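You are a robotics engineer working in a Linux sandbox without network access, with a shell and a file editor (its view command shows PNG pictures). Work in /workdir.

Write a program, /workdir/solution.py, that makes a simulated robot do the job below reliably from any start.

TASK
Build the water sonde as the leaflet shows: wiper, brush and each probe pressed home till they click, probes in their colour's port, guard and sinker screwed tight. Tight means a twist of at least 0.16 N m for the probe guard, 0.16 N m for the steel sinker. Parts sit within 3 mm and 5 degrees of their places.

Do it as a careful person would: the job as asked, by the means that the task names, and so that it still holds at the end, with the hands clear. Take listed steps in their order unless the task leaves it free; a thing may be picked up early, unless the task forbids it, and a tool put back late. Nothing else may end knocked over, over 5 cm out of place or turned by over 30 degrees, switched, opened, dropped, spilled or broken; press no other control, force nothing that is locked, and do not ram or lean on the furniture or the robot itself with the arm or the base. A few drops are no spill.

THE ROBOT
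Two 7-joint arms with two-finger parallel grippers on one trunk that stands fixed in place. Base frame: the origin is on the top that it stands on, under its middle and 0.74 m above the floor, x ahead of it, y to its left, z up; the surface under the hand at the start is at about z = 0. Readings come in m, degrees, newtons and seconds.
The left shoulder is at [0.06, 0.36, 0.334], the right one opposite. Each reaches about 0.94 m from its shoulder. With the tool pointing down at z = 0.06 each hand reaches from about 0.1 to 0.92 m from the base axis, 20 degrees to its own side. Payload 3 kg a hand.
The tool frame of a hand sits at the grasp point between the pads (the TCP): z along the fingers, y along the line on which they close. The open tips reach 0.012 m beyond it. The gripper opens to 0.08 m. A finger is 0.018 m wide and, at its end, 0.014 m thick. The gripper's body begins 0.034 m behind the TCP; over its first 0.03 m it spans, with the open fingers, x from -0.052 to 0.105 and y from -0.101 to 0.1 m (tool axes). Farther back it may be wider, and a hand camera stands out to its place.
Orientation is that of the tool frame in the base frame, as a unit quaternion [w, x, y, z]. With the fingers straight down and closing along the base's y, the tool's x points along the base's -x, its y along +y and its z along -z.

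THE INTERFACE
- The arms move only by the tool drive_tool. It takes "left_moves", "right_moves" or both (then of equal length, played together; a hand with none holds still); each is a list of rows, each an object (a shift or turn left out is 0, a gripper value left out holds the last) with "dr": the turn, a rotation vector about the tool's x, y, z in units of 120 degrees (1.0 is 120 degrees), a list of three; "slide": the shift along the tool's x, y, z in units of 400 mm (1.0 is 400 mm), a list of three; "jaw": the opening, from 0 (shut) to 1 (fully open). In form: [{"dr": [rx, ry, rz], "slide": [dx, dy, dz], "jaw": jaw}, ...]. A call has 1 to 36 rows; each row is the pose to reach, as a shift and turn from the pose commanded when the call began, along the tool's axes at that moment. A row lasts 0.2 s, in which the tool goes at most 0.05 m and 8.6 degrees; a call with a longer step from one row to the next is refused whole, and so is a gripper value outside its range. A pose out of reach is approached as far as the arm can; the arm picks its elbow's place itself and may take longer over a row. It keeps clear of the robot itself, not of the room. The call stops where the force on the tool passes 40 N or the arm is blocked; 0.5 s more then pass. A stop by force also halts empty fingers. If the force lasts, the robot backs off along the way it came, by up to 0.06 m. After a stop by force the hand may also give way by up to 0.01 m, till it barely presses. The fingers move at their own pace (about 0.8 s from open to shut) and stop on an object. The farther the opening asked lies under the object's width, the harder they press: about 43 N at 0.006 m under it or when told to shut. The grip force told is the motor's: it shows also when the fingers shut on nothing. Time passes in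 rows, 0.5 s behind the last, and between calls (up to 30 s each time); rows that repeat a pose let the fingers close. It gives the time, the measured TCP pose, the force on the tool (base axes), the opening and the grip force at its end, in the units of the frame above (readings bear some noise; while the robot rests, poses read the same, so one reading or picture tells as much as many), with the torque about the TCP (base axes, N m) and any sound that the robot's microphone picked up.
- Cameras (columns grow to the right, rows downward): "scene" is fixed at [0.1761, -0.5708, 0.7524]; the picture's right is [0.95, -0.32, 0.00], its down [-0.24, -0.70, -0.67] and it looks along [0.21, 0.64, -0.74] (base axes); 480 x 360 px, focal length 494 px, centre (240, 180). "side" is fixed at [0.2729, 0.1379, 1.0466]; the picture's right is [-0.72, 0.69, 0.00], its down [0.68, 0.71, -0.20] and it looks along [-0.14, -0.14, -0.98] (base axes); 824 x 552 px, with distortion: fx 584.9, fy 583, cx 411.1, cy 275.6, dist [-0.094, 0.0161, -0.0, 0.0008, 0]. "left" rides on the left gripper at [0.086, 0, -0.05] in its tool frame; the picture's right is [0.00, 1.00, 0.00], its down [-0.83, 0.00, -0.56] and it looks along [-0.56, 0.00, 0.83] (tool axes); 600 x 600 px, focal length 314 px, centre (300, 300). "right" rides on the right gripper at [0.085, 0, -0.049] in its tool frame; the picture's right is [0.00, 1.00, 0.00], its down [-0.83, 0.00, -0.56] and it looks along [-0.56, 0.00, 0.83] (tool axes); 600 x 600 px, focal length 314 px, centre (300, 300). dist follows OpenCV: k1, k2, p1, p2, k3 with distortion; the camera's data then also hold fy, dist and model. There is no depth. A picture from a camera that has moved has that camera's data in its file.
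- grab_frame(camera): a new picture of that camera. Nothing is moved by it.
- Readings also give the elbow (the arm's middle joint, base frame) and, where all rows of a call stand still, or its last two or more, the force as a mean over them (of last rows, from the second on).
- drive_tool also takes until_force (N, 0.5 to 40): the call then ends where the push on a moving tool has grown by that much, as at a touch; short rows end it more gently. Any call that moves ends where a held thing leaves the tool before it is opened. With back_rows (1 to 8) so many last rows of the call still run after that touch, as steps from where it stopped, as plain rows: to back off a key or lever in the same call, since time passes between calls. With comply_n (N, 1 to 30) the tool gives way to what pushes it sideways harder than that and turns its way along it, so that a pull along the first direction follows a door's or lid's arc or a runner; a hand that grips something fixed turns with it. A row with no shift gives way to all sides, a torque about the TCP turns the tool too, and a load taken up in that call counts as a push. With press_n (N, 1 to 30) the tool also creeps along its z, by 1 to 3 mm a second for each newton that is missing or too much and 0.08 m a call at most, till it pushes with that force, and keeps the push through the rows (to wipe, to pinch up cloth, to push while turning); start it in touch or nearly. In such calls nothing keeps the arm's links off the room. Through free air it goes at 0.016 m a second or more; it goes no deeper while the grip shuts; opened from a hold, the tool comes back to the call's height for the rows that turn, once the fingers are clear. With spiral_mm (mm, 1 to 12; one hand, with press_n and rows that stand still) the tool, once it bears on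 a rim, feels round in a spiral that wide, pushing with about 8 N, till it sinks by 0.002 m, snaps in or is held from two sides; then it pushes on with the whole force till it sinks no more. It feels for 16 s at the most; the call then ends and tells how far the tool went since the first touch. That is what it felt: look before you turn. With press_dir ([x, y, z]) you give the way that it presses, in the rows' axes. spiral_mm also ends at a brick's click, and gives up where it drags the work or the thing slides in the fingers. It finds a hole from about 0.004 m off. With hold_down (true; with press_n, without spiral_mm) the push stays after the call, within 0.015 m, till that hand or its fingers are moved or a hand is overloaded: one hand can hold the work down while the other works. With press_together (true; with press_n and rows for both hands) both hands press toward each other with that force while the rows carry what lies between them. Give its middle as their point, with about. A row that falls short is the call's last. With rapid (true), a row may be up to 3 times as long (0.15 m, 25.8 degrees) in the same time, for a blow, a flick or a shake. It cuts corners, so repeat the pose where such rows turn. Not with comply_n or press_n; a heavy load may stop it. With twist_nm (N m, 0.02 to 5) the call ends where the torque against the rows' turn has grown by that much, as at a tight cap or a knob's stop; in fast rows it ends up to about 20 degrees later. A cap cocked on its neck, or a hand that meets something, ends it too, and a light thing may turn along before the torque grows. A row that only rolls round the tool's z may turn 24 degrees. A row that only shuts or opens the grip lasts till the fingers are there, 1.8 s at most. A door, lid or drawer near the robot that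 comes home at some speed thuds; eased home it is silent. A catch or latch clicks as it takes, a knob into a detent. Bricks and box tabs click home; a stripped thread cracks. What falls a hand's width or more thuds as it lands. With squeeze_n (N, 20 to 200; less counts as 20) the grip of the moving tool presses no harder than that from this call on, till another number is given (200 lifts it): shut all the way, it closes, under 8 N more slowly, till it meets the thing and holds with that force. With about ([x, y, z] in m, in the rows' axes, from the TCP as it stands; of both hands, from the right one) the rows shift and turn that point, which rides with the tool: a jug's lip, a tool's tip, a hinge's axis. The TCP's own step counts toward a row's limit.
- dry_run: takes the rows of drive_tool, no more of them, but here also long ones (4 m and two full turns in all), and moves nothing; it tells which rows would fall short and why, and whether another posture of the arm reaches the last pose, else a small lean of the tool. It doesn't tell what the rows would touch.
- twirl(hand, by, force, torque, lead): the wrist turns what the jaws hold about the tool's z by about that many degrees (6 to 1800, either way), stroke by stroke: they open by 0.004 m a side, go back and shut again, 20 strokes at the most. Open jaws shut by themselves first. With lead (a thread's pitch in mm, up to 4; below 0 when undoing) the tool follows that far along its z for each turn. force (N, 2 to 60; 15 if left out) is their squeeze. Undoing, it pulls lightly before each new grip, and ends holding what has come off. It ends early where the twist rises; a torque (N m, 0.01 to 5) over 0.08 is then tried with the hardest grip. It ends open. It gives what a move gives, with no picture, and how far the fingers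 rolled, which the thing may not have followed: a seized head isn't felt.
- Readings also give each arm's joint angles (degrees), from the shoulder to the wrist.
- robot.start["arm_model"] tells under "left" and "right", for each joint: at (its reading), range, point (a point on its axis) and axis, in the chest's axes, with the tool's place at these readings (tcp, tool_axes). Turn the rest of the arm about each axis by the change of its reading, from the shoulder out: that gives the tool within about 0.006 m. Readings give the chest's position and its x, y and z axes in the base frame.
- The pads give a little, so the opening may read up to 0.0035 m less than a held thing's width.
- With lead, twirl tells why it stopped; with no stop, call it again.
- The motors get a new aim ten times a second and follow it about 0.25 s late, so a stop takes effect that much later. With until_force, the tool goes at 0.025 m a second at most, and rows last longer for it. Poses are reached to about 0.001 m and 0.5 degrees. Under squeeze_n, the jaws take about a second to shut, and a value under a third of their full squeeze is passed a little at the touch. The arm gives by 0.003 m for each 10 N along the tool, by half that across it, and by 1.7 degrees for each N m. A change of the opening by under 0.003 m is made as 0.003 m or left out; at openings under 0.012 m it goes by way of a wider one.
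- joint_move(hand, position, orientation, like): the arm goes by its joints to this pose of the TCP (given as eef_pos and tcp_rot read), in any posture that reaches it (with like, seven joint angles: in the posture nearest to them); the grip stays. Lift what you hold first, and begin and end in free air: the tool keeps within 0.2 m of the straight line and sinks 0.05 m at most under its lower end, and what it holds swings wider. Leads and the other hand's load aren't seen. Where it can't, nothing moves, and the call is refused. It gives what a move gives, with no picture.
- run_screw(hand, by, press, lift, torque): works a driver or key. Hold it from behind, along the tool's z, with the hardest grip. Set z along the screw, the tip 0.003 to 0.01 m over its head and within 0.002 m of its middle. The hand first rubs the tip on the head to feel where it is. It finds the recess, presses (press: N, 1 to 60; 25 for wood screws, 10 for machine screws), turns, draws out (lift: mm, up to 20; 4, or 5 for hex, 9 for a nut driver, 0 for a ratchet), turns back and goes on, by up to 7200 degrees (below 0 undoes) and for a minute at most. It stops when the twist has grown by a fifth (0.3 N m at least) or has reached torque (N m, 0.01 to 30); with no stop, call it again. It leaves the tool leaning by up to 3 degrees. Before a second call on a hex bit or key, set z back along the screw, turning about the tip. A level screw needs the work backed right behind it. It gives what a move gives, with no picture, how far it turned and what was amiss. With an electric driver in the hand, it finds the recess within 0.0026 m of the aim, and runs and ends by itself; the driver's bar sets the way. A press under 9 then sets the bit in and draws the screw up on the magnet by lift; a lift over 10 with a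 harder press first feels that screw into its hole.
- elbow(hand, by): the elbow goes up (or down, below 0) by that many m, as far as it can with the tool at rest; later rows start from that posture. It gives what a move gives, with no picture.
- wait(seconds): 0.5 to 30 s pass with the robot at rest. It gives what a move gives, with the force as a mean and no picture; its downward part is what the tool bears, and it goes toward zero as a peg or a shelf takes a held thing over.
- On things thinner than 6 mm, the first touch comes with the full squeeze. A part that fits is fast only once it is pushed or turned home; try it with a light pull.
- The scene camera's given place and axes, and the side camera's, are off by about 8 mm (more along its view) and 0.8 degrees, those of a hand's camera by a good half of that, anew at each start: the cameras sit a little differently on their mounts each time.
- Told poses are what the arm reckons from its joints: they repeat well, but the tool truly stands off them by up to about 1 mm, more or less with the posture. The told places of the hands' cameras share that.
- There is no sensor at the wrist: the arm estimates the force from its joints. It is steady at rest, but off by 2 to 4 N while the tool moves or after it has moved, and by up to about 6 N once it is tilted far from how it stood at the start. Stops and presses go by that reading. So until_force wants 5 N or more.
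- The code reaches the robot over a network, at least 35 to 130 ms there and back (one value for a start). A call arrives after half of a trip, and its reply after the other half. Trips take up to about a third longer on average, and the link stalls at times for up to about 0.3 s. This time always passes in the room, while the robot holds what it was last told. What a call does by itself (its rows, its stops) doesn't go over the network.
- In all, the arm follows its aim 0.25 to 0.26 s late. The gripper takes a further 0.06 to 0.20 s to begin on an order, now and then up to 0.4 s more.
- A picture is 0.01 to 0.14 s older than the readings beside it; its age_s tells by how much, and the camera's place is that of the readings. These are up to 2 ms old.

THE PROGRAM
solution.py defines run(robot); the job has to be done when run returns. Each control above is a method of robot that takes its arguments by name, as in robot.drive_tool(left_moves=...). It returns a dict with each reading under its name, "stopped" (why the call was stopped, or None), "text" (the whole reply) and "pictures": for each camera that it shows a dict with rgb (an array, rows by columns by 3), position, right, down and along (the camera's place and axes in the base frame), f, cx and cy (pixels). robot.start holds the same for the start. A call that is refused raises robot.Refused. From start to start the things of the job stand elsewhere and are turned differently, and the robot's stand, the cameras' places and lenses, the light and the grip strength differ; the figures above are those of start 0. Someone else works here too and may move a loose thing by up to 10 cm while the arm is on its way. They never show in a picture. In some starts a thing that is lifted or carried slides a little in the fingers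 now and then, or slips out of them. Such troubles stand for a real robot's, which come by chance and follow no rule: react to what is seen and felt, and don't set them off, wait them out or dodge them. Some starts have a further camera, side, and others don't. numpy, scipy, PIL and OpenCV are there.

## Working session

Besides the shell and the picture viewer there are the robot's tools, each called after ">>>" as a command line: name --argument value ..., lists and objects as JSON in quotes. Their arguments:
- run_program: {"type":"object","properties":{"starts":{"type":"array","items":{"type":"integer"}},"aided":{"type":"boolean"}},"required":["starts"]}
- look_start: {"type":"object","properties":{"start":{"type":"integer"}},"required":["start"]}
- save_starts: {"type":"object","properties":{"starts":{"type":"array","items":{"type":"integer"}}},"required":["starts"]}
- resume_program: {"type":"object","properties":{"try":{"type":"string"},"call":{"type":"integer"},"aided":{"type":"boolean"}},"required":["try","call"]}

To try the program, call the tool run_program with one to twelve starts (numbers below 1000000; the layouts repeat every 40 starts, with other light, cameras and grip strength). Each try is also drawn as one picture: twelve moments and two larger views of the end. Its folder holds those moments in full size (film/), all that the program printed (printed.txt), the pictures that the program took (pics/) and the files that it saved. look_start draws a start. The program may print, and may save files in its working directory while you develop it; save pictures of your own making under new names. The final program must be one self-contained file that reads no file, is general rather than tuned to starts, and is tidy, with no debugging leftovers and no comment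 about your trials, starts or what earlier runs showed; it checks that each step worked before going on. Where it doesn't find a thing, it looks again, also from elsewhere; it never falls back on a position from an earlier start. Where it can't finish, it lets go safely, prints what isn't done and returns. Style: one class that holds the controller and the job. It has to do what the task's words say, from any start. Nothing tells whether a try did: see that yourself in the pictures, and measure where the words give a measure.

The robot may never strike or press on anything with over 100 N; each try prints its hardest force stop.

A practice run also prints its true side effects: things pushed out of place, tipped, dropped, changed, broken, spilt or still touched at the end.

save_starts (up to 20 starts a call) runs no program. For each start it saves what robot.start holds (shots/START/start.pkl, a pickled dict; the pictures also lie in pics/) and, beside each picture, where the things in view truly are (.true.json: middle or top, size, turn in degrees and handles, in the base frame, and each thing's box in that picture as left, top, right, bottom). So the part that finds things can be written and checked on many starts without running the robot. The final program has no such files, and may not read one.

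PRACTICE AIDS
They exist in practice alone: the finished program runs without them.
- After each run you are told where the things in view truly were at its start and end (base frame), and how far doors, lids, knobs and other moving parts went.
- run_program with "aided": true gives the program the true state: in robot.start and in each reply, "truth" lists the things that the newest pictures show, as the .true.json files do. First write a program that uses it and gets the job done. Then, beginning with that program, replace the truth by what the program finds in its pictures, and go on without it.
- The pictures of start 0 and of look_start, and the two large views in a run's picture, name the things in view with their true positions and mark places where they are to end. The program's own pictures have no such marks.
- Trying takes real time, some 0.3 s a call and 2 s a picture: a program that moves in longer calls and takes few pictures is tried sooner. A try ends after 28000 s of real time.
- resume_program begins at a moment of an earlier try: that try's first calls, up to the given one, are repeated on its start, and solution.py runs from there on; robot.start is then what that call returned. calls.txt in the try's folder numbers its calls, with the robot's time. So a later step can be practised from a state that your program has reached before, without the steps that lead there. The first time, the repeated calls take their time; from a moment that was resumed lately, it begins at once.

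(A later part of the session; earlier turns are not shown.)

```bash
cd /workdir; cat src/head.py
```

```text
"""Builds the water sonde: wiper, five probes, brush, guard and sinker, in the leaflet's order.

The hand cameras find every thing by matching a model of it, and calibrate themselves on the
sonde's port rings. Each part is looked at again just before it is taken and while it is held,
is seated by touch, and is checked by its click, its height or its twist.
Poses are 4x4 matrices in the base frame; lengths are in metres and angles in degrees.
"""

import itertools
from contextlib import suppress
from operator import itemgetter
from types import SimpleNamespace as Record

import cv2
import numpy as np
from numpy.linalg import inv, norm
from scipy.optimize import least_squares, linear_sum_assignment, minimize
from scipy.spatial.transform import Rotation, Slerp

X, Y, Z = range(3)
first = itemgetter(0)


def shift(x=0.0, y=0.0, z=0.0):
    pose = np.eye(4)
    pose[:3, 3] = x, y, z
    return pose


def turn(axis, degrees):
    """The rotation about X, Y or Z; an array of angles gives an array of rotations."""
    angle = np.radians(degrees)
    i, j = (axis + 1) % 3, (axis + 2) % 3
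    pose = np.zeros(np.shape(angle) + (4, 4)) + np.eye(4)
    pose[..., i, i] = pose[..., j, j] = np.cos(angle)
    pose[..., j, i], pose[..., i, j] = np.sin(angle), -np.sin(angle)
    return pose


def motion(vector):
    """The pose made of a shift and a rotation vector in radians."""
    pose = shift(*vector[:3])
    pose[:3, :3] = cv2.Rodrigues(np.array(vector[3:], float))[0]
    return pose


def spin_of(pose):
    return Rotation.from_matrix(pose[:3, :3]).as_rotvec(degrees=True)


def place(pose, points):
    return np.asarray(points) @ pose[:3, :3].T + pose[:3, 3]


def bearing(vector):
    return np.degrees(np.arctan2(vector[1], vector[0]))


def wrap(degrees, middle=0.0):
    return (degrees - middle + 180) % 360 - 180 + middle


def pointing(position, yaw, tilt=0.0):
    """A tool pose with the fingers down, tipped by tilt away from the hand's camera."""
    return shift(*position) @ turn(Z, yaw) @ turn(Y, 180 - tilt)


def apart(pose, other):
    """How far one pose is from another, as a length and an angle."""
    change = inv(pose) @ other
    return norm(change[:3, 3]), norm(spin_of(change))


def piece(bottom, top, radius, weight=0.0, half=None, at=(0, 0)):
    """An upright prism with rounded corners. Its weight tells how it looks: above 0 it shows
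    the thing's cue, below 0 it does not, 0 leaves that open, and None is never drawn."""
    half = np.array(half or (radius, radius))
    angles = np.radians(np.arange(7.5, 360, 15))
    around = np.c_[np.cos(angles), np.sin(angles)]
    rim = np.sign(around) * (half - radius) + radius * around + at
    corners = np.vstack([np.c_[rim, np.full(len(rim), z)] for z in (bottom, top)])
    return Record(bottom=bottom, top=top, radius=radius, half=half, at=at, weight=weight, corners=corners)


def box_skin(low, high, spacing=0.014):
    """Points spread over the faces of a box."""
    axes = map(np.linspace, low, high, (np.subtract(high, low) / spacing).astype(int) + 2)
    points = np.array(list(itertools.product(*axes)))
    return points[(np.isclose(points, low) | np.isclose(points, high)).any(axis=1)]


def finger_skin(outline):
    """Points spread over a stretch of a finger that has this outline in the tool's y and z."""
    edges = np.linspace(outline, np.roll(outline, 1, axis=0), 4, endpoint=False).reshape(-1, 2)
    return np.array([(x, y, z) for x in (-0.009, 0, 0.009) for y, z in edges])


def corners_of(pieces):
    return np.vstack([p.corners for p in pieces])


def resting(pieces, attitude):
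    """The pose of a thing that lies on the top in this attitude, with its middle over the origin."""
    middle, corners = place(attitude, (0, 0, pieces[-1].top / 2)), place(attitude, corners_of(pieces))
    return shift(*-middle[:2], -corners[:, Z].min()) @ attitude


def slant(tool):
    """How far a tool is from pointing straight down."""
    return np.degrees(np.arccos(np.clip(-tool[Z, Z], -1, 1)))


# The robot. The left arm is the mirror image of the right one; each forearm bulges to one side at the wrist.
SHOULDERS = {"left": np.array([0.06, 0.36, 0.334]), "right": np.array([0.06, -0.36, 0.334])}
MIRROR = {"left": np.array([-1, 1, -1, 1, -1, 1, -1]), "right": np.ones(7)}
UPPER_ARM, FOREARM, WRIST = np.array([[0.0825, 0, 0.316], [-0.0825, 0, 0.384], [-0.088, 0, 0.207]])
LIMITS = np.array([[-164, 164], [-99, 99], [-164, 164], [6, 174], [-164, 164], [-33, 179], [-209, 119]])
BULGE = {"left": -0.078, "right": 0.078}
PARKED = np.array([35, -40, -57, 115, -33, 88, 0])
STROKE = {"left": (95, -190), "right": (-190, 95)}
FULL_OPENING, HIGH = 0.08, 0.45
FINGER = [finger_skin([(0, 0.012), (0.015, 0.012), (0.015, -0.006), (0, -0.006)]),
          finger_skin([(0.008, -0.006), (0.016, -0.006), (0.027, -0.022), (0.013, -0.022)]),
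          finger_skin([(0.013, -0.022), (0.027, -0.022), (0.027, -0.036), (0.006, -0.036), (0.006, -0.029)])]
PALM = box_skin((-1, -0.101, -0.11), (1, 0.101, -0.034), (0.5, 0.01, 0.01))
PALM[:, X] *= 0.011 - 0.2 * PALM[:, Z]
PALM = np.vstack([PALM, box_skin((-0.053, -0.018, -0.096), (-0.032, 0.018, -0.049)),
                  box_skin((0.075, -0.022, -0.095), (0.106, 0.022, -0.046)),
                  box_skin((0.035, -0.01, -0.105), (0.07, 0.01, -0.075)),
                  box_skin((-0.036, -0.088, -0.15), (0.036, 0.088, -0.11), 0.03),
                  box_skin((-0.042, -0.042, -0.28), (0.042, 0.042, -0.15), 0.04)])
FIXTURES = [(shift(), [piece(0, 0.05, 0.048), piece(0.04, 0.1, 0.005, half=(0.07, 0.028)),
                       piece(0, 1.2, 0.01, half=(0.035, 0.025))])]
FIXTURES += [(shift(*shoulder[:2]), [piece(0, 0.42, 0.075), piece(0, 0.02, 0.02, half=(0.09, 0.095), at=(-0.06, 0))])
             for shoulder in SHOULDERS.values()]
BERTH = [piece(0, 0.42, 0.08), piece(0, 0.16, 0.095), piece(0, 0.04, 0.04, half=(0.11, 0.115), at=(-0.06, 0))]
KEEP_OUT = {hand: FIXTURES[:1] + [(shift(*shoulder[:2]), BERTH) for shoulder in SHOULDERS.values()]
            + [(shift(*SHOULDERS[idle][:2]) @ turn(Z, PARKED[0] * MIRROR[idle][0]),
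                [piece(0, 0.5, 0.085, half=(0.085, 0.155))])]
            for hand, idle in itertools.permutations(SHOULDERS)}

# The job. A part's origin is the middle of its foot, and z is up once it is built in.
HUES = {"red": (2, 0.3), "yellow": (42, 0.25), "green": (133, 0.12), "blue": (224, 0.3), "purple": (272, 0.12),
        "orange": (18, 0.35)}
COLOURS = ("red", "yellow", "green", "blue", "purple")
HEAD, PORT_CIRCLE, RACK_FOOT, THREAD_TURNS = 0.105, 0.029, 0.010, 3
RACK_CELLS = np.array([(x, y, RACK_FOOT) for x in (-0.05, 0, 0.05) for y in (-0.025, 0.025)])
UPRIGHT = np.eye(4)


def grip(height, width, spins=range(0, 360, 15), cost=0.0, aside=(0, 0), slack=0.016, rough=False, skew=0):
    """A place to hold a part, on its axis or aside of it, and the turns of the fingers that suit it.
    A rough grip only serves to move the part to a better place. With a skew, the fingers close at that angle
    to the square way, and so turn a lying part into line; with 90 they take it by its two ends."""
    return Record(point=np.array([*aside, height]), width=width, opening=min(width + slack, FULL_OPENING),
                  spins=spins, cost=cost, rough=rough, skew=skew)


def rod_grips(width, heights):
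    """Rough grips, square and skewed, on a rod that lies close to other things."""
    return [grip(height, width, cost=2, rough=True) for height in heights] + [
        grip(height, width, (0, 180), 2 + abs(skew) / 15, slack=slack, rough=True, skew=skew)
        for height in heights for angle, slack in ((25, 0.02), (45, 0.035)) for skew in (angle, -angle)]


def part(cue, pieces, attitudes, grips, home, entry, lead=0.0, symmetry=0, stand=0.0):
    """attitudes: the ways it can lie, first on its side; home: height of its foot when built in; entry: how
    far above that it meets its seat; lead: its thread's pitch; symmetry: 0 if it is round."""
    rests = [shift(z=stand)] + [resting(pieces, attitude) for attitude in attitudes]
    return Record(cue=cue, pieces=pieces, rests=rests, grips=grips, home=home, entry=entry,
                  lead=lead, symmetry=symmetry)


PARTS = {"wiper": part(
    "edges", [piece(0, 0.012, 0.004), piece(0.012, 0.074, 0.0075, 1), piece(0.074, 0.084, 0.003, 0.01)],
    [turn(Y, 90)], [grip(0.062, 0.015), grip(0.070, 0.015, cost=1)] + rod_grips(0.015, (0.026, 0.043, 0.06)),
    0.093, 0.012, stand=RACK_FOOT)}
PARTS.update({f"{colour} probe": part(
    colour, [piece(0, 0.012, 0.004, -1), piece(0.012, 0.020, 0.007, -1), piece(0.020, 0.064, 0.007, 1),
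             piece(0.064, 0.071, 0.007, -1), piece(0.071, 0.074, 0.0055, -1)],
    [turn(Y, 90)], [grip(0.056, 0.014), grip(0.066, 0.014, cost=1)]
    + rod_grips(0.014, (0.024, 0.04, 0.058))
    + [grip(0.037, 0.074, (0, 180), 5 + 200 * abs(y), (0, y), rough=True, skew=skew)
       for y in (0, 0.006, -0.006, 0.009, -0.009) for skew in (90, -90)],
    0.093, 0.012, stand=RACK_FOOT)
    for colour in COLOURS})
RACKED = tuple(PARTS)
PARTS["brush"] = part(
    "orange", [piece(0, 0.006, 0.001, -1, (0.033, 0.004)), piece(0.006, 0.015, 0.001, 1, (0.034, 0.006)),
               piece(0.006, 0.0155, 0.007, 1)],
    [turn(X, 90), turn(X, 180)],
    [grip(0.0145, 0.014, (0, 180)), grip(0.0145, 0.068, (90, 270), 2), grip(0.008, 0.068, (90, 270), 2, rough=True)]
    + [grip(height, 0.013, (-skew, skew, 180 - skew, 180 + skew), 3 + skew / 20, (x, 0), 0.016 + skew / 1100, True)
       for height in (0.0145, 0.006) for x in (-0.022, 0, 0.022) for skew in (0, 25, 45, 60)],
    0.168, 0.009, symmetry=180)
PARTS["guard"] = part(
    "dark", [piece(0, 0.020, 0.0425, 0.7), piece(0.020, 0.095, 0.0425, 0.25), piece(0.095, 0.101, 0.0425, 1),
             piece(0.101, 0.119, 0.016, 2), piece(0.119, 0.131, 0.004)],
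    [turn(Y, 90), turn(Y, 143)],
    [grip(0.118, 0.0315)], 0.0955, 0.0095, lead=0.0015)
RIM_GRIPS = [grip(0.004, 0.004, (0, 180), 0, (0, y), 0.022, True) for y in (-0.04, 0.04)]
BAR = np.array([(0.04, y, z) for y in (-0.005, 0, 0.005) for z in np.linspace(0.025, 0.09, 12)])
PARTS["sinker"] = part(
    "edges", [piece(0, 0.02, 0.021, 1), piece(0, 0, 0.021, 1), piece(0.02, 0.02, 0.021, 1), piece(0.022, 0.022, 0.019, 1)],
    [turn(Y, 90), turn(Y, 180)],
    [grip(0.016, 0.042), grip(0.022, 0.042, cost=1.5), grip(0.007, 0.042, rough=True)], 0.214, 0.0125, lead=0.00125)
DELIVERED = {"guard": 1, "brush": 0, "sinker": 0}

MODELS = dict(PARTS)
MODELS.update({f"{colour} ring": Record(
    cue=colour, pieces=[piece(0, 0.0001, 0.008, 1), piece(0.0001, 0.0002, 0.005, -1)],
    rests=[shift(z=HEAD)], symmetry=0) for colour in COLOURS})
MODELS["sonde"] = Record(pieces=[piece(0, 0.006, 0.001, half=(0.06, 0.07)), piece(0.006, 0.035, 0.05),
                                 piece(0.006, 0.035, 0.002, None, (0.012, 0.018), (0.057, -0.007)),
                                 piece(0.035, HEAD, 0.039)])
MODELS["rack"] = Record(pieces=[piece(0, 0.022, 0.001, half=(0.075, 0.05))])
MODELS["leaflet"] = Record(
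    cue="cream", pieces=[piece(0, 0.305, 0.001, 1, (0.002, 0.21))], rests=[turn(Y, 30)], symmetry=360)
MODELS["easel"] = Record(pieces=[piece(0, 0.05 * k, 0.001, None, (0.195 - 0.029 * k, 0.21)) for k in range(1, 6)])

SURVEY = {"left": (0.22, 0.0), "right": (-0.5, -0.26, -0.02)}
CALIBRATION = ((0, 0.25, 0.0), (80, 0.17, 0.01), (0, 0.17, -0.02), (-85, 0.24, 0.03), (-170, 0.18, 0.0))
TAPS = [(0, 0)] + [(way * 0.001 * along, 0.0017 * across) for along, across in (
    (2, 0), (1, 1), (1, -1), (4, 0), (3, 1), (3, -1), (6, 0), (5, 1), (5, -1)) for way in (-1, 1)]
TILTS = [sign * tilt for tilt in (12, 25, 35, 45, 55, 67, 80, 92, 110, 130, 140, 152, 165) for sign in (1, -1)] + [0]
SKIM = 0.0015
HOVER, TWIST, ATTEMPTS, WORKSPACE, SEEN, EASY, WORST = 0.05, 0.3, 10, 0.48, 0.2, 9, 18
```

```bash
cd /workdir; cat src/move.py
```

```text
class SondeBuilder:
    """Drives one arm at a time, with the other one parked, and builds the sonde with it."""

    def __init__(self, robot):
        self.robot, self.reply = robot, robot.start
        self.troubles = (RuntimeError, robot.Refused)
        self.hand = self.held = None
        self.clicked, self.bumps = False, 0
        self.things, self.built, self.lost = {}, [], set()
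        self.seats, self.ports, self.casts, self.failures, self.refused, self.cage_grips = {}, {}, {}, [], [], []
        self.rests = {name: [model.rests[DELIVERED.get(name, 0)]] for name, model in PARTS.items()}
        self.corrections = {hand: np.eye(4) for hand in SHOULDERS}
        self.mounts = {hand: inv(self.tool(hand)) @ self.told_camera(robot.start["pictures"][hand])
                       for hand in SHOULDERS}

    def read(self, name, hand=None):
        return np.array(self.reply[f"{hand or self.hand}_{name}"])

    def tool(self, hand=None):
        pose = shift(*self.read("eef_pos", hand))
        pose[:3, :3] = Rotation.from_quat(np.roll(self.read("tcp_rot", hand), -1)).as_matrix()
        return pose

    # ---------------------------------------------------------------- the arm and its room

    @staticmethod
    def links(hand, joints):
        """The poses of the elbow, the wrist and the tool for one set of joint readings or many."""
        q = (joints * MIRROR[hand]).T
        elbow = shift(*SHOULDERS[hand]) @ turn(Z, q[0]) @ turn(Y, q[1]) @ turn(Z, q[2]) @ shift(*UPPER_ARM)
        wrist = elbow @ turn(Y, q[3]) @ shift(*FOREARM) @ turn(Z, q[4])
        return elbow, wrist, wrist @ turn(Y, q[5]) @ shift(*WRIST) @ turn(Z, q[6])

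    @staticmethod
    def postures(hand, tool):
        """The joint readings that put the tool at this pose, for every few degrees of the last joint."""
        q7 = np.arange(*LIMITS[6], 3.0) * MIRROR[hand][6]
        wrist = tool @ turn(Z, -q7) @ shift(*-WRIST)
        reach = np.einsum("nji,nj->in", wrist[:, :3, :3], wrist[:, :3, 3] - SHOULDERS[hand])
        upper, fore, found = norm(UPPER_ARM), norm(FOREARM), []
        with np.errstate(invalid="ignore"):
            bend = np.arccos((norm(reach, axis=0) ** 2 - upper ** 2 - fore ** 2) / (2 * upper * fore))
            q4 = np.degrees(bend) + bearing(UPPER_ARM[[Z, X]]) - bearing(FOREARM[[Z, X]])
            chord = (turn(Y, -q4)[:, :3, :3] @ UPPER_ARM + FOREARM).T
            swing = np.degrees(np.arccos(chord[Z] / np.hypot(reach[X], reach[Z])))
            for side, lean in itertools.product((1, -1), repeat=2):
                q6 = side * swing - bearing(reach[[Z, X]])
                q5 = bearing(chord) - bearing(np.einsum("nij,jn->in", turn(Y, q6)[:, :3, :3], reach))
                arm = wrist @ turn(Y, -q6) @ turn(Z, -q5) @ turn(Y, -q4)
                q2 = lean * np.degrees(np.arccos(arm[:, Z, Z]))
                q1, q3 = bearing(lean * arm[:, :2, Z].T), bearing((-lean * arm[:, Z, X], lean * arm[:, Z, Y]))
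                found.append(np.column_stack([q1, q2, q3, q4, q5, q6, q7]))
            joints = wrap(np.vstack(found) * MIRROR[hand], LIMITS.mean(axis=1))
            return joints[((joints > LIMITS[:, 0] + 3) & (joints < LIMITS[:, 1] - 3)).all(axis=1)]

    def strain(self, hand, joints):
        """How awkward postures are: near limits, twisted, with a low elbow, or near things or the other arm."""
        margins = np.minimum(joints - LIMITS[:, 0], LIMITS[:, 1] - joints)
        elbow, wrist, tool = self.links(hand, joints)
        humps = [wrist, wrist @ shift(y=BULGE[hand])] + [tool @ shift(z=-back) for back in (0.16, 0.25)]
        elbow, wrist, humps = elbow[:, :3, 3], wrist[:, :3, 3], np.vstack(humps)[:, :3, 3]
        gap = np.minimum(self.distance(humps), humps[:, Z]).reshape(4, -1).min(axis=0) - 0.052
        room = self.distance(np.linspace(elbow, wrist, 5).reshape(-1, 3), fixtures=KEEP_OUT[hand])
        room = np.minimum(room.reshape(5, -1).min(axis=0), wrist[:, Z])
        berth = norm(np.maximum(wrist - SHOULDERS[hand] * (1, -1, 1), (-1, -1, 0)), axis=1)
        return ((np.maximum(20 - margins, 0) ** 2).sum(axis=1) / 100 + (np.maximum(0.09 - room, 0) / 0.015) ** 2
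                + (joints[:, 0] / 150) ** 2 + (joints[:, 2] / 70) ** 2 + (joints[:, 4] / 80) ** 4
                + (np.maximum(20 - joints[:, 5], 0) / 10) ** 2 + 3 * (0.66 - elbow[:, Z])
                + (np.maximum(0.255 - berth, 0) / 0.02) ** 2 + (np.maximum(0.025 - gap, 0) / 0.005) ** 2)

    def posture(self, hand, tool):
        """The easiest way to hold the tool at this pose, as (strain, joint readings)."""
        joints = self.postures(hand, tool)
        if not len(joints):
            return np.inf, None
        strains = self.strain(hand, joints)
        return strains.min(), joints[strains.argmin()]

    def posture_near(self, tool, joints):
        found = self.postures(self.hand, tool)
        if not len(found):
            raise RuntimeError("a pose is out of reach")
        return found[norm(found - joints, axis=1).argmin()]

    @staticmethod
    def fingers(gap):
        return [(points + [0, gap / 2, 0]) * [1, side, 1] for points in FINGER for side in (1, -1)]

    def body(self, gap):
        """Points on the hand and on what it holds, in the tool's frame."""
        load = [place(inv(self.held.pose), corners_of(PARTS[self.held.name].pieces))] if self.held else []
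        return np.vstack([PALM] + self.fingers(gap) + load)

    @staticmethod
    def distance_to(solids, points):
        """For each point, the distance to the nearest of the (pose, pieces); 0.2 at most."""
        nearest = np.full(len(points), 0.2)
        for pose, pieces in solids:
            local = place(inv(pose), points)
            near = np.abs(local[:, :2]).max(axis=1) < 0.15 + max(p.half.max() for p in pieces)
            x, y, z = local[near].T
            for p in pieces:
                dx, dy = np.abs([x - p.at[X], y - p.at[Y]]) - p.half[:, None] + p.radius
                side = np.hypot(np.maximum(dx, 0), np.maximum(dy, 0)) - p.radius
                end = np.maximum(p.bottom - z, z - p.top)
                nearest[near] = np.minimum(nearest[near], np.hypot(np.maximum(side, 0), np.maximum(end, 0)))
        return nearest

    def distance(self, points, skip=(), fixtures=FIXTURES):
        things = [(pose, MODELS[name].pieces) for name, pose in self.things.items() if name not in skip]
        return self.distance_to(things + list(fixtures), points)

    # ---------------------------------------------------------------- moving

    def moves(self, changes, opening=None):
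        """The working hand's rows for changes that are each a shift and a rotation vector in the tool's axes."""
        rows = [{"slide": [float(v) / 0.4 for v in row[:3]], "dr": [float(v) / 120 for v in row[3:]]}
                for row in changes]
        if opening is not None:
            rows[0]["jaw"] = float(min(opening / FULL_OPENING, 1))
        return {f"{self.hand}_moves": rows}

    def drive(self, changes, opening=None, **options):
        """Plays rows and returns why the robot stopped, if it did."""
        self.reply = self.robot.drive_tool(**self.moves(changes, opening), **options)
        self.clicked |= any(sound in str(self.reply.get("heard")) for sound in ("snap", "click"))
        if self.held and opening is None and not self.holds(self.held.grip):
            raise RuntimeError("it slipped out of the fingers")
        return self.reply["stopped"]

    def holds(self, hold):
        gap = self.read("finger_gap")
        return gap > 0.001 and abs(gap - hold.width) < 0.0045

    def set_jaws(self, opening):
        self.drive(np.zeros((1, 6)), opening)

    def change_to(self, pose):
        change = inv(self.tool()) @ pose
        return np.r_[change[:3, 3], spin_of(change)]

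    def follow(self, *legs, opening=None):
        """Moves through free air along lists of poses, with a short rest at the end of each."""
        path, last = [], self.tool()
        for leg in legs:
            poses = np.array([last, *leg])
            steps = [max(np.divide(apart(a, b), (0.044, 7.5))) + 1e-6 for a, b in zip(poses, poses[1:])]
            marks = np.r_[0, np.cumsum(steps)]
            stops = np.linspace(0, marks[-1], int(marks[-1]) + 2)[1:]
            rows = np.tile(np.eye(4), (len(stops), 1, 1))
            rows[:, :3, :3] = Slerp(marks, Rotation.from_matrix(poses[:, :3, :3]))(stops).as_matrix()
            rows[:, :3, 3] = np.column_stack([np.interp(stops, marks, poses[:, axis, 3]) for axis in range(3)])
            path += [*rows] + [poses[-1]] * int(len(rows) > 1 and leg is not legs[-1])
            last = poses[-1]
        for start in range(0, len(path), 22):
            changes = [self.change_to(pose) for pose in path[start:start + 22]]
            if norm(changes[0][:3]) > 0.0495 or norm(changes[0][3:]) > 8.5:
                return False
            stopped = self.drive(changes, opening)
            if stopped:
                self.bumps += 1
                raise RuntimeError(stopped)
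        return max(np.divide(apart(self.tool(), last), (0.004, 2))) < 1

    def rise(self, height):
        if self.tool()[Z, 3] < height - 0.005:
            self.follow([shift(z=height - self.tool()[Z, 3]) @ self.tool()])

    def perch(self, tool):
        """The pose nearest to this one that is high above everything and well clear of the robot."""
        shoulder, wrist = SHOULDERS[self.hand][:2], place(tool, (0, 0, -0.15))[:2]
        span = norm(wrist - shoulder)
        x, y = shoulder + (wrist - shoulder) * np.clip(span, 0.36, 0.48) / span
        return shift(max(x, 0.25) - wrist[X], y - wrist[Y], HIGH - tool[Z, 3]) @ tool

    def swing(self, joints):
        """Moves by the joints, high above everything."""
        self.follow([shift(z=max(HIGH - 0.08 - self.tool()[Z, 3], 0)) @ self.tool(), self.perch(self.tool())])
        tool = self.links(self.hand, joints)[2]
        rotation = np.roll(Rotation.from_matrix(tool[:3, :3]).as_quat(), 1)
        self.reply = self.robot.joint_move(hand=self.hand, position=tool[:3, 3].tolist(),
                                           orientation=rotation.tolist(), like=np.float64(joints).tolist())

    def relax(self):
        """Brings the elbow back up when it has drifted into an awkward posture."""
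        now = self.read("joint angles")
        strain, joints = self.posture(self.hand, self.tool())
        if self.strain(self.hand, now[None])[0] > strain + 0.8:
            rise = np.diff(self.links(self.hand, np.array([now, joints]))[0][:, Z, 3])[0]
            if rise > 0.005:
                self.reply = self.robot.elbow(hand=self.hand, by=float(rise))

    def use(self, hand):
        """Makes this the working hand and parks the other one."""
        if hand != self.hand:
            self.hand = next(other for other in SHOULDERS if other != hand)
            self.swing(PARKED)
            self.hand = hand

    def route(self, target, joints):
        """Up, across as the joints would go but high enough to clear everything, and down."""
        across = self.links(self.hand, np.linspace(self.read("joint angles"), joints, 24))[2]
        across[0], across[-1] = self.tool(), target
        body = self.body(max(self.read("finger_gap"), 0.03))
        for height in np.arange(across[:, Z, 3].min(), 0.7, 0.02):
            across[:, Z, 3] = np.maximum(across[:, Z, 3], height)
            points = np.vstack([place(pose, body) for pose in across])
            if min(points[:, Z].min() - 0.02, self.distance(points, fixtures=()).min()) > 0.016:
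                break
        return across[:1], across[1:], [target]

    def can_follow(self, poses):
        changes = np.array([self.change_to(pose) for pose in poses])
        for last, spin in zip(changes[:, 3:], changes[1:, 3:]):
            if norm(spin - last) > 180:
                spin -= 360 * spin / norm(spin)
        return "fall short" not in self.robot.dry_run(**self.moves(changes))["text"]

    def travel(self, target, opening=None, depth=0.0):
        """Goes over everything to the target, in a posture from which the tool can sink by depth."""
        lowest = shift(z=-depth) @ target
        joints = self.posture(self.hand, lowest)[1]
        if joints is not None:
            self.relax()
            twisted = np.abs(joints - self.read("joint angles"))[[2, 4]].max() > 50
            for by_joints in (twisted, not twisted):
                with suppress(self.robot.Refused):
                    if by_joints:
                        self.swing(self.posture_near(self.perch(target), joints))
                    legs = self.route(target, self.posture_near(target, joints))
                    if self.can_follow([*np.vstack(legs), lowest]) and self.follow(*legs, opening=opening):
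                        return
        self.failures.append((self.hand, lowest))
        raise RuntimeError("a pose is out of reach")

    def reach(self, target, force=7):
        """Moves slowly straight to the target or until something is touched, and tells whether it was."""
        change = self.change_to(target)
        count = min(int(max(norm(change[:3]) / 0.004, norm(change[3:]) / 4)) + 1, 36)
        touched = self.drive(np.linspace(0, change, count + 1)[1:], until_force=force)
        if "out of reach" in self.reply["text"]:
            raise RuntimeError("a pose is out of reach")
        return bool(touched)

    def lower(self, depth, force=7):
        return self.reach(shift(z=-depth) @ self.tool(), force)

    def press(self, force, rows, **options):
        """Pushes down with this force. The arm gives outward under a load, so it aims a little inward."""
        inward = (SHOULDERS[self.hand] - self.tool()[:3, 3])[:2]
        way = np.r_[0.13 * inward / norm(inward), -1] @ self.tool()[:3, :3]
        self.drive(np.zeros((rows, 6)), press_n=force, press_dir=(way / norm(way)).tolist(), **options)

    def roll(self, degrees, step=23.0, lead=0.0, **options):
        """Turns the tool about its z, following a thread's lead, and returns how far it went."""
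        count = min(int(abs(degrees) / step) + 1, 36)
        degrees = np.clip(degrees, -step * count, step * count)
        before = self.tool()
        stopped = self.drive(np.linspace(0, [0, 0, lead * degrees / 360, 0, 0, degrees], count + 1)[1:], **options)
        return wrap(bearing((inv(before) @ self.tool())[:2, X]), degrees / 2), stopped
```

```bash
cd /workdir; cat src/see.py
```

```text
    # ---------------------------------------------------------------- seeing

    def look(self):
        """Takes a picture with the working hand's camera."""
        picture = self.robot.grab_frame(camera=self.hand)["pictures"][self.hand]
        return self.make_view(picture, self.hand, self.read("finger_gap"))

    @staticmethod
    def told_camera(picture):
        pose = shift(*picture["position"])
        axes = np.column_stack([picture["right"], picture["down"], picture["along"]])
        pose[:3, :3] = Rotation.from_matrix(axes).as_matrix()
        return pose

    def make_view(self, picture, hand, gap):
        """A picture without colour cast, with the fingers masked and the table's brightness mapped."""
        told = self.told_camera(picture)
        view = Record(hand=hand, told=told, tool=told @ inv(self.mounts[hand]), f=picture["f"],
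                      centre=np.array([picture["cx"], picture["cy"]]) - 0.5, cues={})
        rgb = cv2.GaussianBlur(picture["rgb"].astype(np.float32), (0, 0), 0.7) + 2
        hidden = np.zeros(rgb.shape[:2], np.uint8)
        palm = np.array([(x, y, -0.0325) for x in (-0.032, 0.032) for y in (-0.101, 0.101)])
        for points in self.fingers(gap) + [palm]:
            outline = self.project(view, place(view.tool, points))
            cv2.fillConvexPoly(hidden, cv2.convexHull(outline.round().astype(np.int32)), 1)
        margin = 5 if hand in self.seats else 25
        view.clear = cv2.dilate(hidden, np.ones((margin, margin), np.uint8)) == 0

        grey = rgb.mean(axis=2)
        plain = view.clear & (np.abs(grey - cv2.blur(grey, (9, 9))) < 0.04 * grey)
        plain &= (grey > 0.6 * np.median(grey[plain])) & (rgb.max(axis=2) < 250)
        cast = self.casts.setdefault(hand, np.median(rgb[plain] / grey[plain, None], axis=0))
        view.rgb = rgb / cast
        view.grey = view.rgb.mean(axis=2)
        share = plain.astype(np.float32)
        view.light = ((cv2.blur(share * view.grey, (151, 151)) + 0.02 * np.median(view.grey[plain]))
                      / (cv2.blur(share, (151, 151)) + 0.02))
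        return view

    def camera(self, view):
        return view.told @ self.corrections[view.hand]

    def project(self, view, points):
        local = place(inv(self.camera(view)), points)
        return local[..., :2] / np.maximum(local[..., 2:], 0.005) * view.f + view.centre

    @staticmethod
    def sample(image, pixels):
        return cv2.remap(image, pixels.astype(np.float32), None, cv2.INTER_LINEAR)

    @staticmethod
    def cue(view, name):
        """Where the view shows a colour: 1 for yes, -1 for no and 0 behind the fingers.
        The cue 'edges' is the gradient of the log brightness instead."""
        if name not in view.cues:
            red, green, blue = cv2.split(view.rgb)
            if name == "edges":
                level = cv2.GaussianBlur(np.log(view.grey + 0.1 * view.light), (0, 0), 0.8)
                view.cues[name] = np.dstack(np.gradient(level)[::-1]) * view.clear[..., None]
                return view.cues[name]
            if name == "dark":
                value = (0.45 - view.grey / view.light) / 0.12
            elif name == "cream":
                warmth = cv2.blur((red - blue) / (red + blue), (3, 3))
                value = np.minimum((warmth - 0.022) / 0.012, (view.grey / view.light - 0.6) / 0.1)
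                value = cv2.morphologyEx(value, cv2.MORPH_CLOSE, np.ones((5, 5), np.uint8))
            else:
                hue, saturation = HUES[name]
                chroma = (red - (green + blue) / 2 + 0.866j * (green - blue)) * np.exp(-1j * np.radians(hue))
                strength = (chroma.real - 2 * np.abs(chroma.imag)).astype(np.float32)
                peak = cv2.dilate(strength, np.ones((5, 5), np.uint8))
                value = 4 * strength / np.maximum(peak, saturation * view.grey + 0.06 * view.light) - 2
            view.cues[name] = (np.clip(value, -1, 1) * view.clear).astype(np.float32)
        return view.cues[name]

    def outlines(self, view, model, pose, above=-1.0):
        """The pieces of a model that reach above a height, as (weight, polygon in the picture), from far to near.
        A flat piece is a face, which shows from its own end only."""
        height = place(inv(pose), self.camera(view)[:3, 3])[Z]
        drawn = [p for p in model.pieces if p.weight is not None and (p.top > p.bottom or (height > p.top) == (p.top > 0))]
        drawn.sort(key=lambda p: -abs(height - (p.bottom + p.top) / 2))
        corners = place(pose, np.reshape([p.corners for p in drawn], (len(drawn), 48, 3)))
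        return [(p.weight, cv2.convexHull(pixels)[:, 0]) for p, pixels, top in
                zip(drawn, self.project(view, corners).astype(np.float32), corners[..., Z].max(axis=1)) if top > above]

    def edge_fit(self, view, outline):
        """How well the view's edges run along an outline, from -1 to 1."""
        loop = np.vstack([outline, outline[:1]])
        along = np.r_[0, np.cumsum(norm(np.diff(loop, axis=0), axis=1))]
        stops = np.linspace(0, along[-1], 48, endpoint=False)
        points = np.column_stack([np.interp(stops, along, side) for side in loop.T])
        tangent = np.roll(points, -1, axis=0) - np.roll(points, 1, axis=0)
        tangent /= norm(tangent, axis=1, keepdims=True) + 1e-9
        slope = self.sample(self.cue(view, "edges"), points[None])[0]
        across = np.abs(slope[:, 0] * tangent[:, 1] - slope[:, 1] * tangent[:, 0])
        lengthwise = np.abs((slope * tangent).sum(axis=1))
        return np.mean((across - lengthwise) / (across + lengthwise + 0.03))

    def edge_matcher(self, view, model):
        """A function that rates how well the view's edges run along the model's outline at a pose."""
        return lambda pose: np.mean([self.edge_fit(view, outline)
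                                     for weight, outline in self.outlines(view, model, pose) if weight > 0])

    @staticmethod
    def cue_of(name, pose):
        """What a thing is known by. The wiper stands in the dark rack, but may lie on the light top."""
        return "dark" if name == "wiper" and pose[Z, Z] < 0.9 else MODELS[name].cue

    def area_matcher(self, view, name, pose, reach):
        """A function that rates how well the model covers its colour at poses within reach of this one.
        A dark thing is also rated by the sharpness of its silhouette, which its shadow lacks."""
        model, eye, middle = MODELS[name], self.camera(view)[:3, 3], self.middle(name, pose)
        pixels = np.vstack([outline for _, outline in self.outlines(view, model, pose)]).clip(-100, 700)
        band = 2 + 0.08 * np.ptp(pixels, axis=0).min()
        border = band + reach * view.f / norm(middle - eye)
        corner = pixels.min(axis=0) - border
        extent = pixels.max(axis=0) + border - corner
        scale = min(4, 220 / extent.max())
        size = tuple(int(side) + 1 for side in extent * scale)

        def polygon(outline):
            return np.round((outline - corner) * scale * 16).astype(np.int32)

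        def cut_out(cue):
            window = cv2.warpAffine(self.cue(view, cue), np.c_[scale * np.eye(2), -scale * corner], size)
            for other, where in self.things.items():
                if other != name and norm((self.middle(other) - eye)[:2]) < norm((middle - eye)[:2]):
                    for _, outline in self.outlines(view, MODELS[other], where, middle[Z] + 0.002):
                        cv2.fillConvexPoly(window, polygon(outline), 0, shift=4)
            return window

        colour, outflow = cut_out(self.cue_of(name, pose)), None
        shown = np.maximum(colour, 0)
        if self.cue_of(name, pose) == "dark":
            slopes = cut_out("edges")
            slopes /= norm(slopes, axis=2, keepdims=True) + 0.06
            outflow = np.gradient(slopes[..., 0], axis=1) + np.gradient(slopes[..., 1], axis=0)

        def match(trial):
            canvas = np.zeros(colour.shape, np.float32)
            polygons = [(weight, polygon(outline)) for weight, outline in self.outlines(view, model, trial)]
            cv2.polylines(canvas, [points for _, points in polygons], True, -1, int(2 * band * scale) + 1, shift=4)
            for weight, points in polygons:
                cv2.fillConvexPoly(canvas, points, weight, shift=4)
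            inside, outside = np.maximum(canvas, 0), np.maximum(-canvas, 0)
            inside, outside = inside / (inside.sum() + 1), outside / (outside.sum() + 1)
            area = min(np.vdot(inside - outside, colour) / 2, 4 * np.vdot(inside, shown))
            if outflow is None:
                return area
            girth = cv2.arcLength(cv2.convexHull(np.vstack([points for _, points in polygons])), True) / 16
            return 0.3 * area + 0.7 * outflow[canvas >= 0.1].sum() / girth

        return match

    def rater(self, name, pose, views, reach):
        """A function that rates from 0 to 1 how well poses near this one fit the views that show it."""
        model, matchers, shown = MODELS[name], [], 0
        corners = place(pose, [p.corners for p in model.pieces if p.weight and p.weight > 0])
        for view in views:
            share = self.sample(view.clear.astype(np.float32), self.project(view, corners)).mean()
            if share > 0.1:
                shown += share
                matchers.append(self.edge_matcher(view, model) if self.cue_of(name, pose) == "edges"
                                else self.area_matcher(view, name, pose, reach))
        return lambda trial: sum(match(trial) for match in matchers) / max(shown, min(len(views), 1.5))

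    def middle(self, name, pose=None):
        return place(self.things[name] if pose is None else pose, (0, 0, MODELS[name].pieces[-1].top / 2))

    def rate(self, name, pose, views):
        return self.rater(name, pose, views, 0)(pose)

    def fit(self, name, pose, views, reach, pivot=None, freedoms=None, stiffness=0.0):
        """Refines a pose against the views and returns (rating, pose). The pose moves by the listed
        freedoms (three shifts, three turns) of the pivot frame; by default it slides on the table."""
        model = MODELS[name]
        corners = corners_of(model.pieces)
        if pivot is None:
            pivot = shift(*place(pose, corners).mean(axis=0))
            freedoms = [0, 1] if abs(pose[Z, Z]) > 0.99 and not model.symmetry else [0, 1, 5]
        units = np.where(np.array(freedoms) < 3, 1, 2 / np.ptp(corners, axis=0).max())
        rate, local = self.rater(name, pose, views, 2 * reach), inv(pivot) @ pose

        def moved(values):
            vector = np.zeros(6)
            vector[freedoms] = values * units
            return pivot @ motion(vector) @ local

        def loss(values):
            return stiffness * (values @ values) - rate(moved(values))

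        count = len(freedoms)
        steps = np.linspace(-reach, reach, 9 if model.cue == "edges" else 3)
        values = min((np.r_[a, b, np.zeros(count - 2)] for a in steps for b in steps), key=loss)
        for size in (steps[1] - steps[0]) * np.array([0.5, 0.15]):
            simplex = values + np.vstack([np.zeros(count), size * np.eye(count)])
            result = minimize(loss, values, method="Nelder-Mead", options=dict(
                initial_simplex=simplex, xatol=size / 20, fatol=1, maxfev=50 * count))
            values = result.x
        return -result.fun, moved(values)

    @staticmethod
    def grid(centre, radius, step, height):
        offsets = np.arange(-radius, radius + step / 2, step)
        x, y = np.meshgrid(centre[X] + offsets, centre[Y] + offsets)
        return np.dstack([x, y, np.full_like(x, height)])

    @staticmethod
    def peaks(evidence, points, spacing, count):
        """The grid points of the highest local maxima."""
        kernel = np.ones((2 * int(spacing) + 3,) * 2, np.uint8)
        tops = (evidence >= cv2.dilate(evidence, kernel)) & (evidence > np.median(evidence) + 1e-3)
        return points[tops][np.argsort(-evidence[tops])[:count]]

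    def roundness(self, view, points, radius):
        """How well the view shows a circle round each point of a level grid; the radius is in grid steps."""
        level = self.sample(np.log(view.grey + 0.1 * view.light), self.project(view, points))
        slope, total = np.nan_to_num(np.dstack(np.gradient(level)[::-1])), 0
        for angle in np.radians(np.arange(0, 360, 20)):
            ray = np.array([np.cos(angle), np.sin(angle)], np.float32)
            across, lengthwise = np.abs(slope @ ray), np.abs(slope @ (ray[::-1] * np.float32([-1, 1])))
            total += cv2.warpAffine((across - lengthwise) / (across + lengthwise + 0.03),
                                    np.c_[np.eye(2), -ray * radius], level.shape)
        return total

    def seeds(self, name, rest, views, centre, radius):
        """The centre, and places near it where the views agree that such a thing might lie."""
        cue, pieces = self.cue_of(name, rest), [p for p in MODELS[name].pieces if p.weight and p.weight > 0]
        corners = place(rest, corners_of(pieces))
        size, circular = np.sort(np.ptp(corners, axis=0))[1], cue == "edges" and abs(rest[Z, Z]) > 0.9
        step, height = (0.0015, corners[:, Z].max()) if circular else (max(0.002, size / 20), corners[:, Z].mean())
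        points = self.grid(centre, radius, step, height)
        if corners[:, Z].max() < 0.02:
            points[..., Z] += self.ground(points.reshape(-1, 3)).reshape(points.shape[:2])
        if circular:
            evidence = sum(self.roundness(view, points, pieces[-1 if rest[Z, Z] > 0 else 0].radius / step) for view in views)
        else:
            maps = [np.tanh(20 * norm(self.cue(view, cue), axis=2)) if cue == "edges" else self.cue(view, cue) for view in views]
            evidence = np.mean([np.maximum(self.sample(image, self.project(view, points)), 0)
                                for view, image in zip(views, maps)], axis=0) ** 2
        evidence[norm(points[..., :2] - centre[:2], axis=2) > radius] = 0
        evidence[evidence > 0] *= self.is_free(name, points[evidence > 0])
        if not circular:
            evidence = cv2.GaussianBlur(evidence, (0, 0), size / step / 3)
        seeds = [*self.peaks(evidence, points, size / step / 2, 6), points[len(points) // 2, len(points) // 2]]
        return [shift(*seed - (0, 0, height)) for seed in seeds]

    def ground(self, points):
        """The height of the top, the rack or the sonde under each point."""
        return np.max([level * (self.distance(points * (1, 1, 0) + (0, 0, level - 0.001), PARTS, ()) <= 0)
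                       for level in (0.022, 0.035, HEAD)], axis=0)

    def is_free(self, name, points):
        """Which points are where a thing of this name can be: not inside another, and among the robot's
        grey parts only if it has a colour."""
        behind = -0.1 if MODELS[name].cue in HUES else 0.03
        return (self.distance(points, (name, "rack")) > 0) & (points[:, X] > behind) | name.endswith("ring")

    def plausible(self, name, pose):
        """From 1 for a pose in the open down to 0 for one that is sunk into the top or other things."""
        corners = place(pose, corners_of(MODELS[name].pieces))
        core = 0.8 * corners + 0.2 * corners.mean(axis=0)
        return np.mean(self.is_free(name, core) & (core[:, Z] > -0.001)) ** 4

    def ends(self, name, pose, views):
        """For a lying thing, the best place along its axis as it is, and the best one end for end."""
        length = MODELS[name].pieces[-1].top
        rate = self.rater(name, pose, views, length / 2)
        return [max((pose @ shift(z=along) @ way for along in np.linspace(-0.35, 0.35, 29) * length), key=rate)
                for way in (UPRIGHT, shift(z=length) @ turn(X, 180))]

    def find(self, name, views, centre, radius, rests=None):
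        """The best (rating, pose) for a thing that rests within radius of the centre."""
        model, found = MODELS[name], [(0.0, None)]
        size = np.sort(np.ptp(corners_of(model.pieces), axis=0))
        reach = min(size[1] / 3, 0.012)
        for rest in rests or model.rests:
            yaws = range(0, model.symmetry if abs(rest[Z, Z]) > 0.99 else 360, 20) or [0]
            count = 3 if size[1] > 0.05 else 7 if self.cue_of(name, rest) == "edges" and len(yaws) > 1 else 1
            steps = (np.arange(count) - count // 2) * size[1] / (2 * count - 1)
            guesses = []
            for seed in self.seeds(name, rest, views, np.asarray(centre), radius):
                rate = self.rater(name, seed @ rest, views, size[2] / 2)
                for yaw in yaws:
                    poses = [shift(x, y) @ seed @ turn(Z, yaw) @ rest for x in steps for y in steps]
                    guesses.append(max(((rate(pose), pose) for pose in poses), key=first))
            fits = [self.fit(name, guess, views, reach) for _, guess in sorted(guesses, key=first)[-5:]]
            if fits and abs(rest[Z, Z]) < 0.9:
                fits += [self.fit(name, guess, views, reach / 3) for guess in self.ends(name, max(fits, key=first)[1], views)]
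            found += [(rating * self.plausible(name, pose), pose) for rating, pose in fits]
        return max(found, key=first)

    def marks(self, name, pose, views):
        """How well the views show what tells one end of a part from the other: its small pieces, or the sinker's hole."""
        if name == "sinker":
            hole = place(pose, self.grid((0, 0), 0.004, 0.002, 0))
            return 0.3 * sum(self.sample(self.cue(view, "dark"), self.project(view, hole)).max() for view in views
                             if place(inv(pose), self.camera(view)[:3, 3])[Z] < -0.05) / len(views)
        return np.mean([self.edge_fit(view, outline) for view in views
                        for weight, outline in self.outlines(view, PARTS[name], pose) if weight < 0.1])

    def cage_roll(self, pose, views):
        """The angle about the guard's axis at which its first bar lies: there the six bars look darkest."""
        bars = np.array([place(frame, BAR) for frame in pose @ turn(Z, np.arange(360))])
        brightness = sum(self.sample(view.grey / view.light, self.project(view, bars)).mean(axis=1) for view in views)
        return brightness.reshape(6, 60).sum(axis=0).argmin()

    def find_fallen(self, name, views, guess):
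        """The best (rating, pose) for a part near a guessed pose that may lie or lean in any way.
        An end that its seat has refused before is less likely to be its foot."""
        model = PARTS[name]
        half = shift(z=model.pieces[-1].top / 2)

        def refit(pose, reach):
            rating, pose = self.fit(name, pose, views, reach, pose @ half, list(range(6 if model.symmetry else 5)))
            corners = place(pose, corners_of(model.pieces))
            supported = min(corners[:, Z].min(), self.distance(corners, (name,)).min()) < 0.006
            return rating * self.plausible(name, pose) * supported, pose

        rested = [self.find(name, views, self.middle(name, guess), 0.04, [rest]) for rest in model.rests]
        rested = [fit for fit in rested + [self.fit(name, guess, views, 0.005)] if fit[0] > 0]
        if not rested:
            return 0.0, None
        best = max((refit(pose, 0.01) for _, pose in rested), key=first)[1]
        leaning = [refit(pose, 0.003) for pose in self.ends(name, best, views)]
        fits = [(rating + 0.04, pose) for rating, pose in rested] + leaning
        scores = [rating + self.marks(name, pose, views) - 0.12 * sum(axis @ pose[:3, Z] > 0.7 for axis in self.refused)
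                  for rating, pose in fits]
        return fits[np.argmax(scores)]
```

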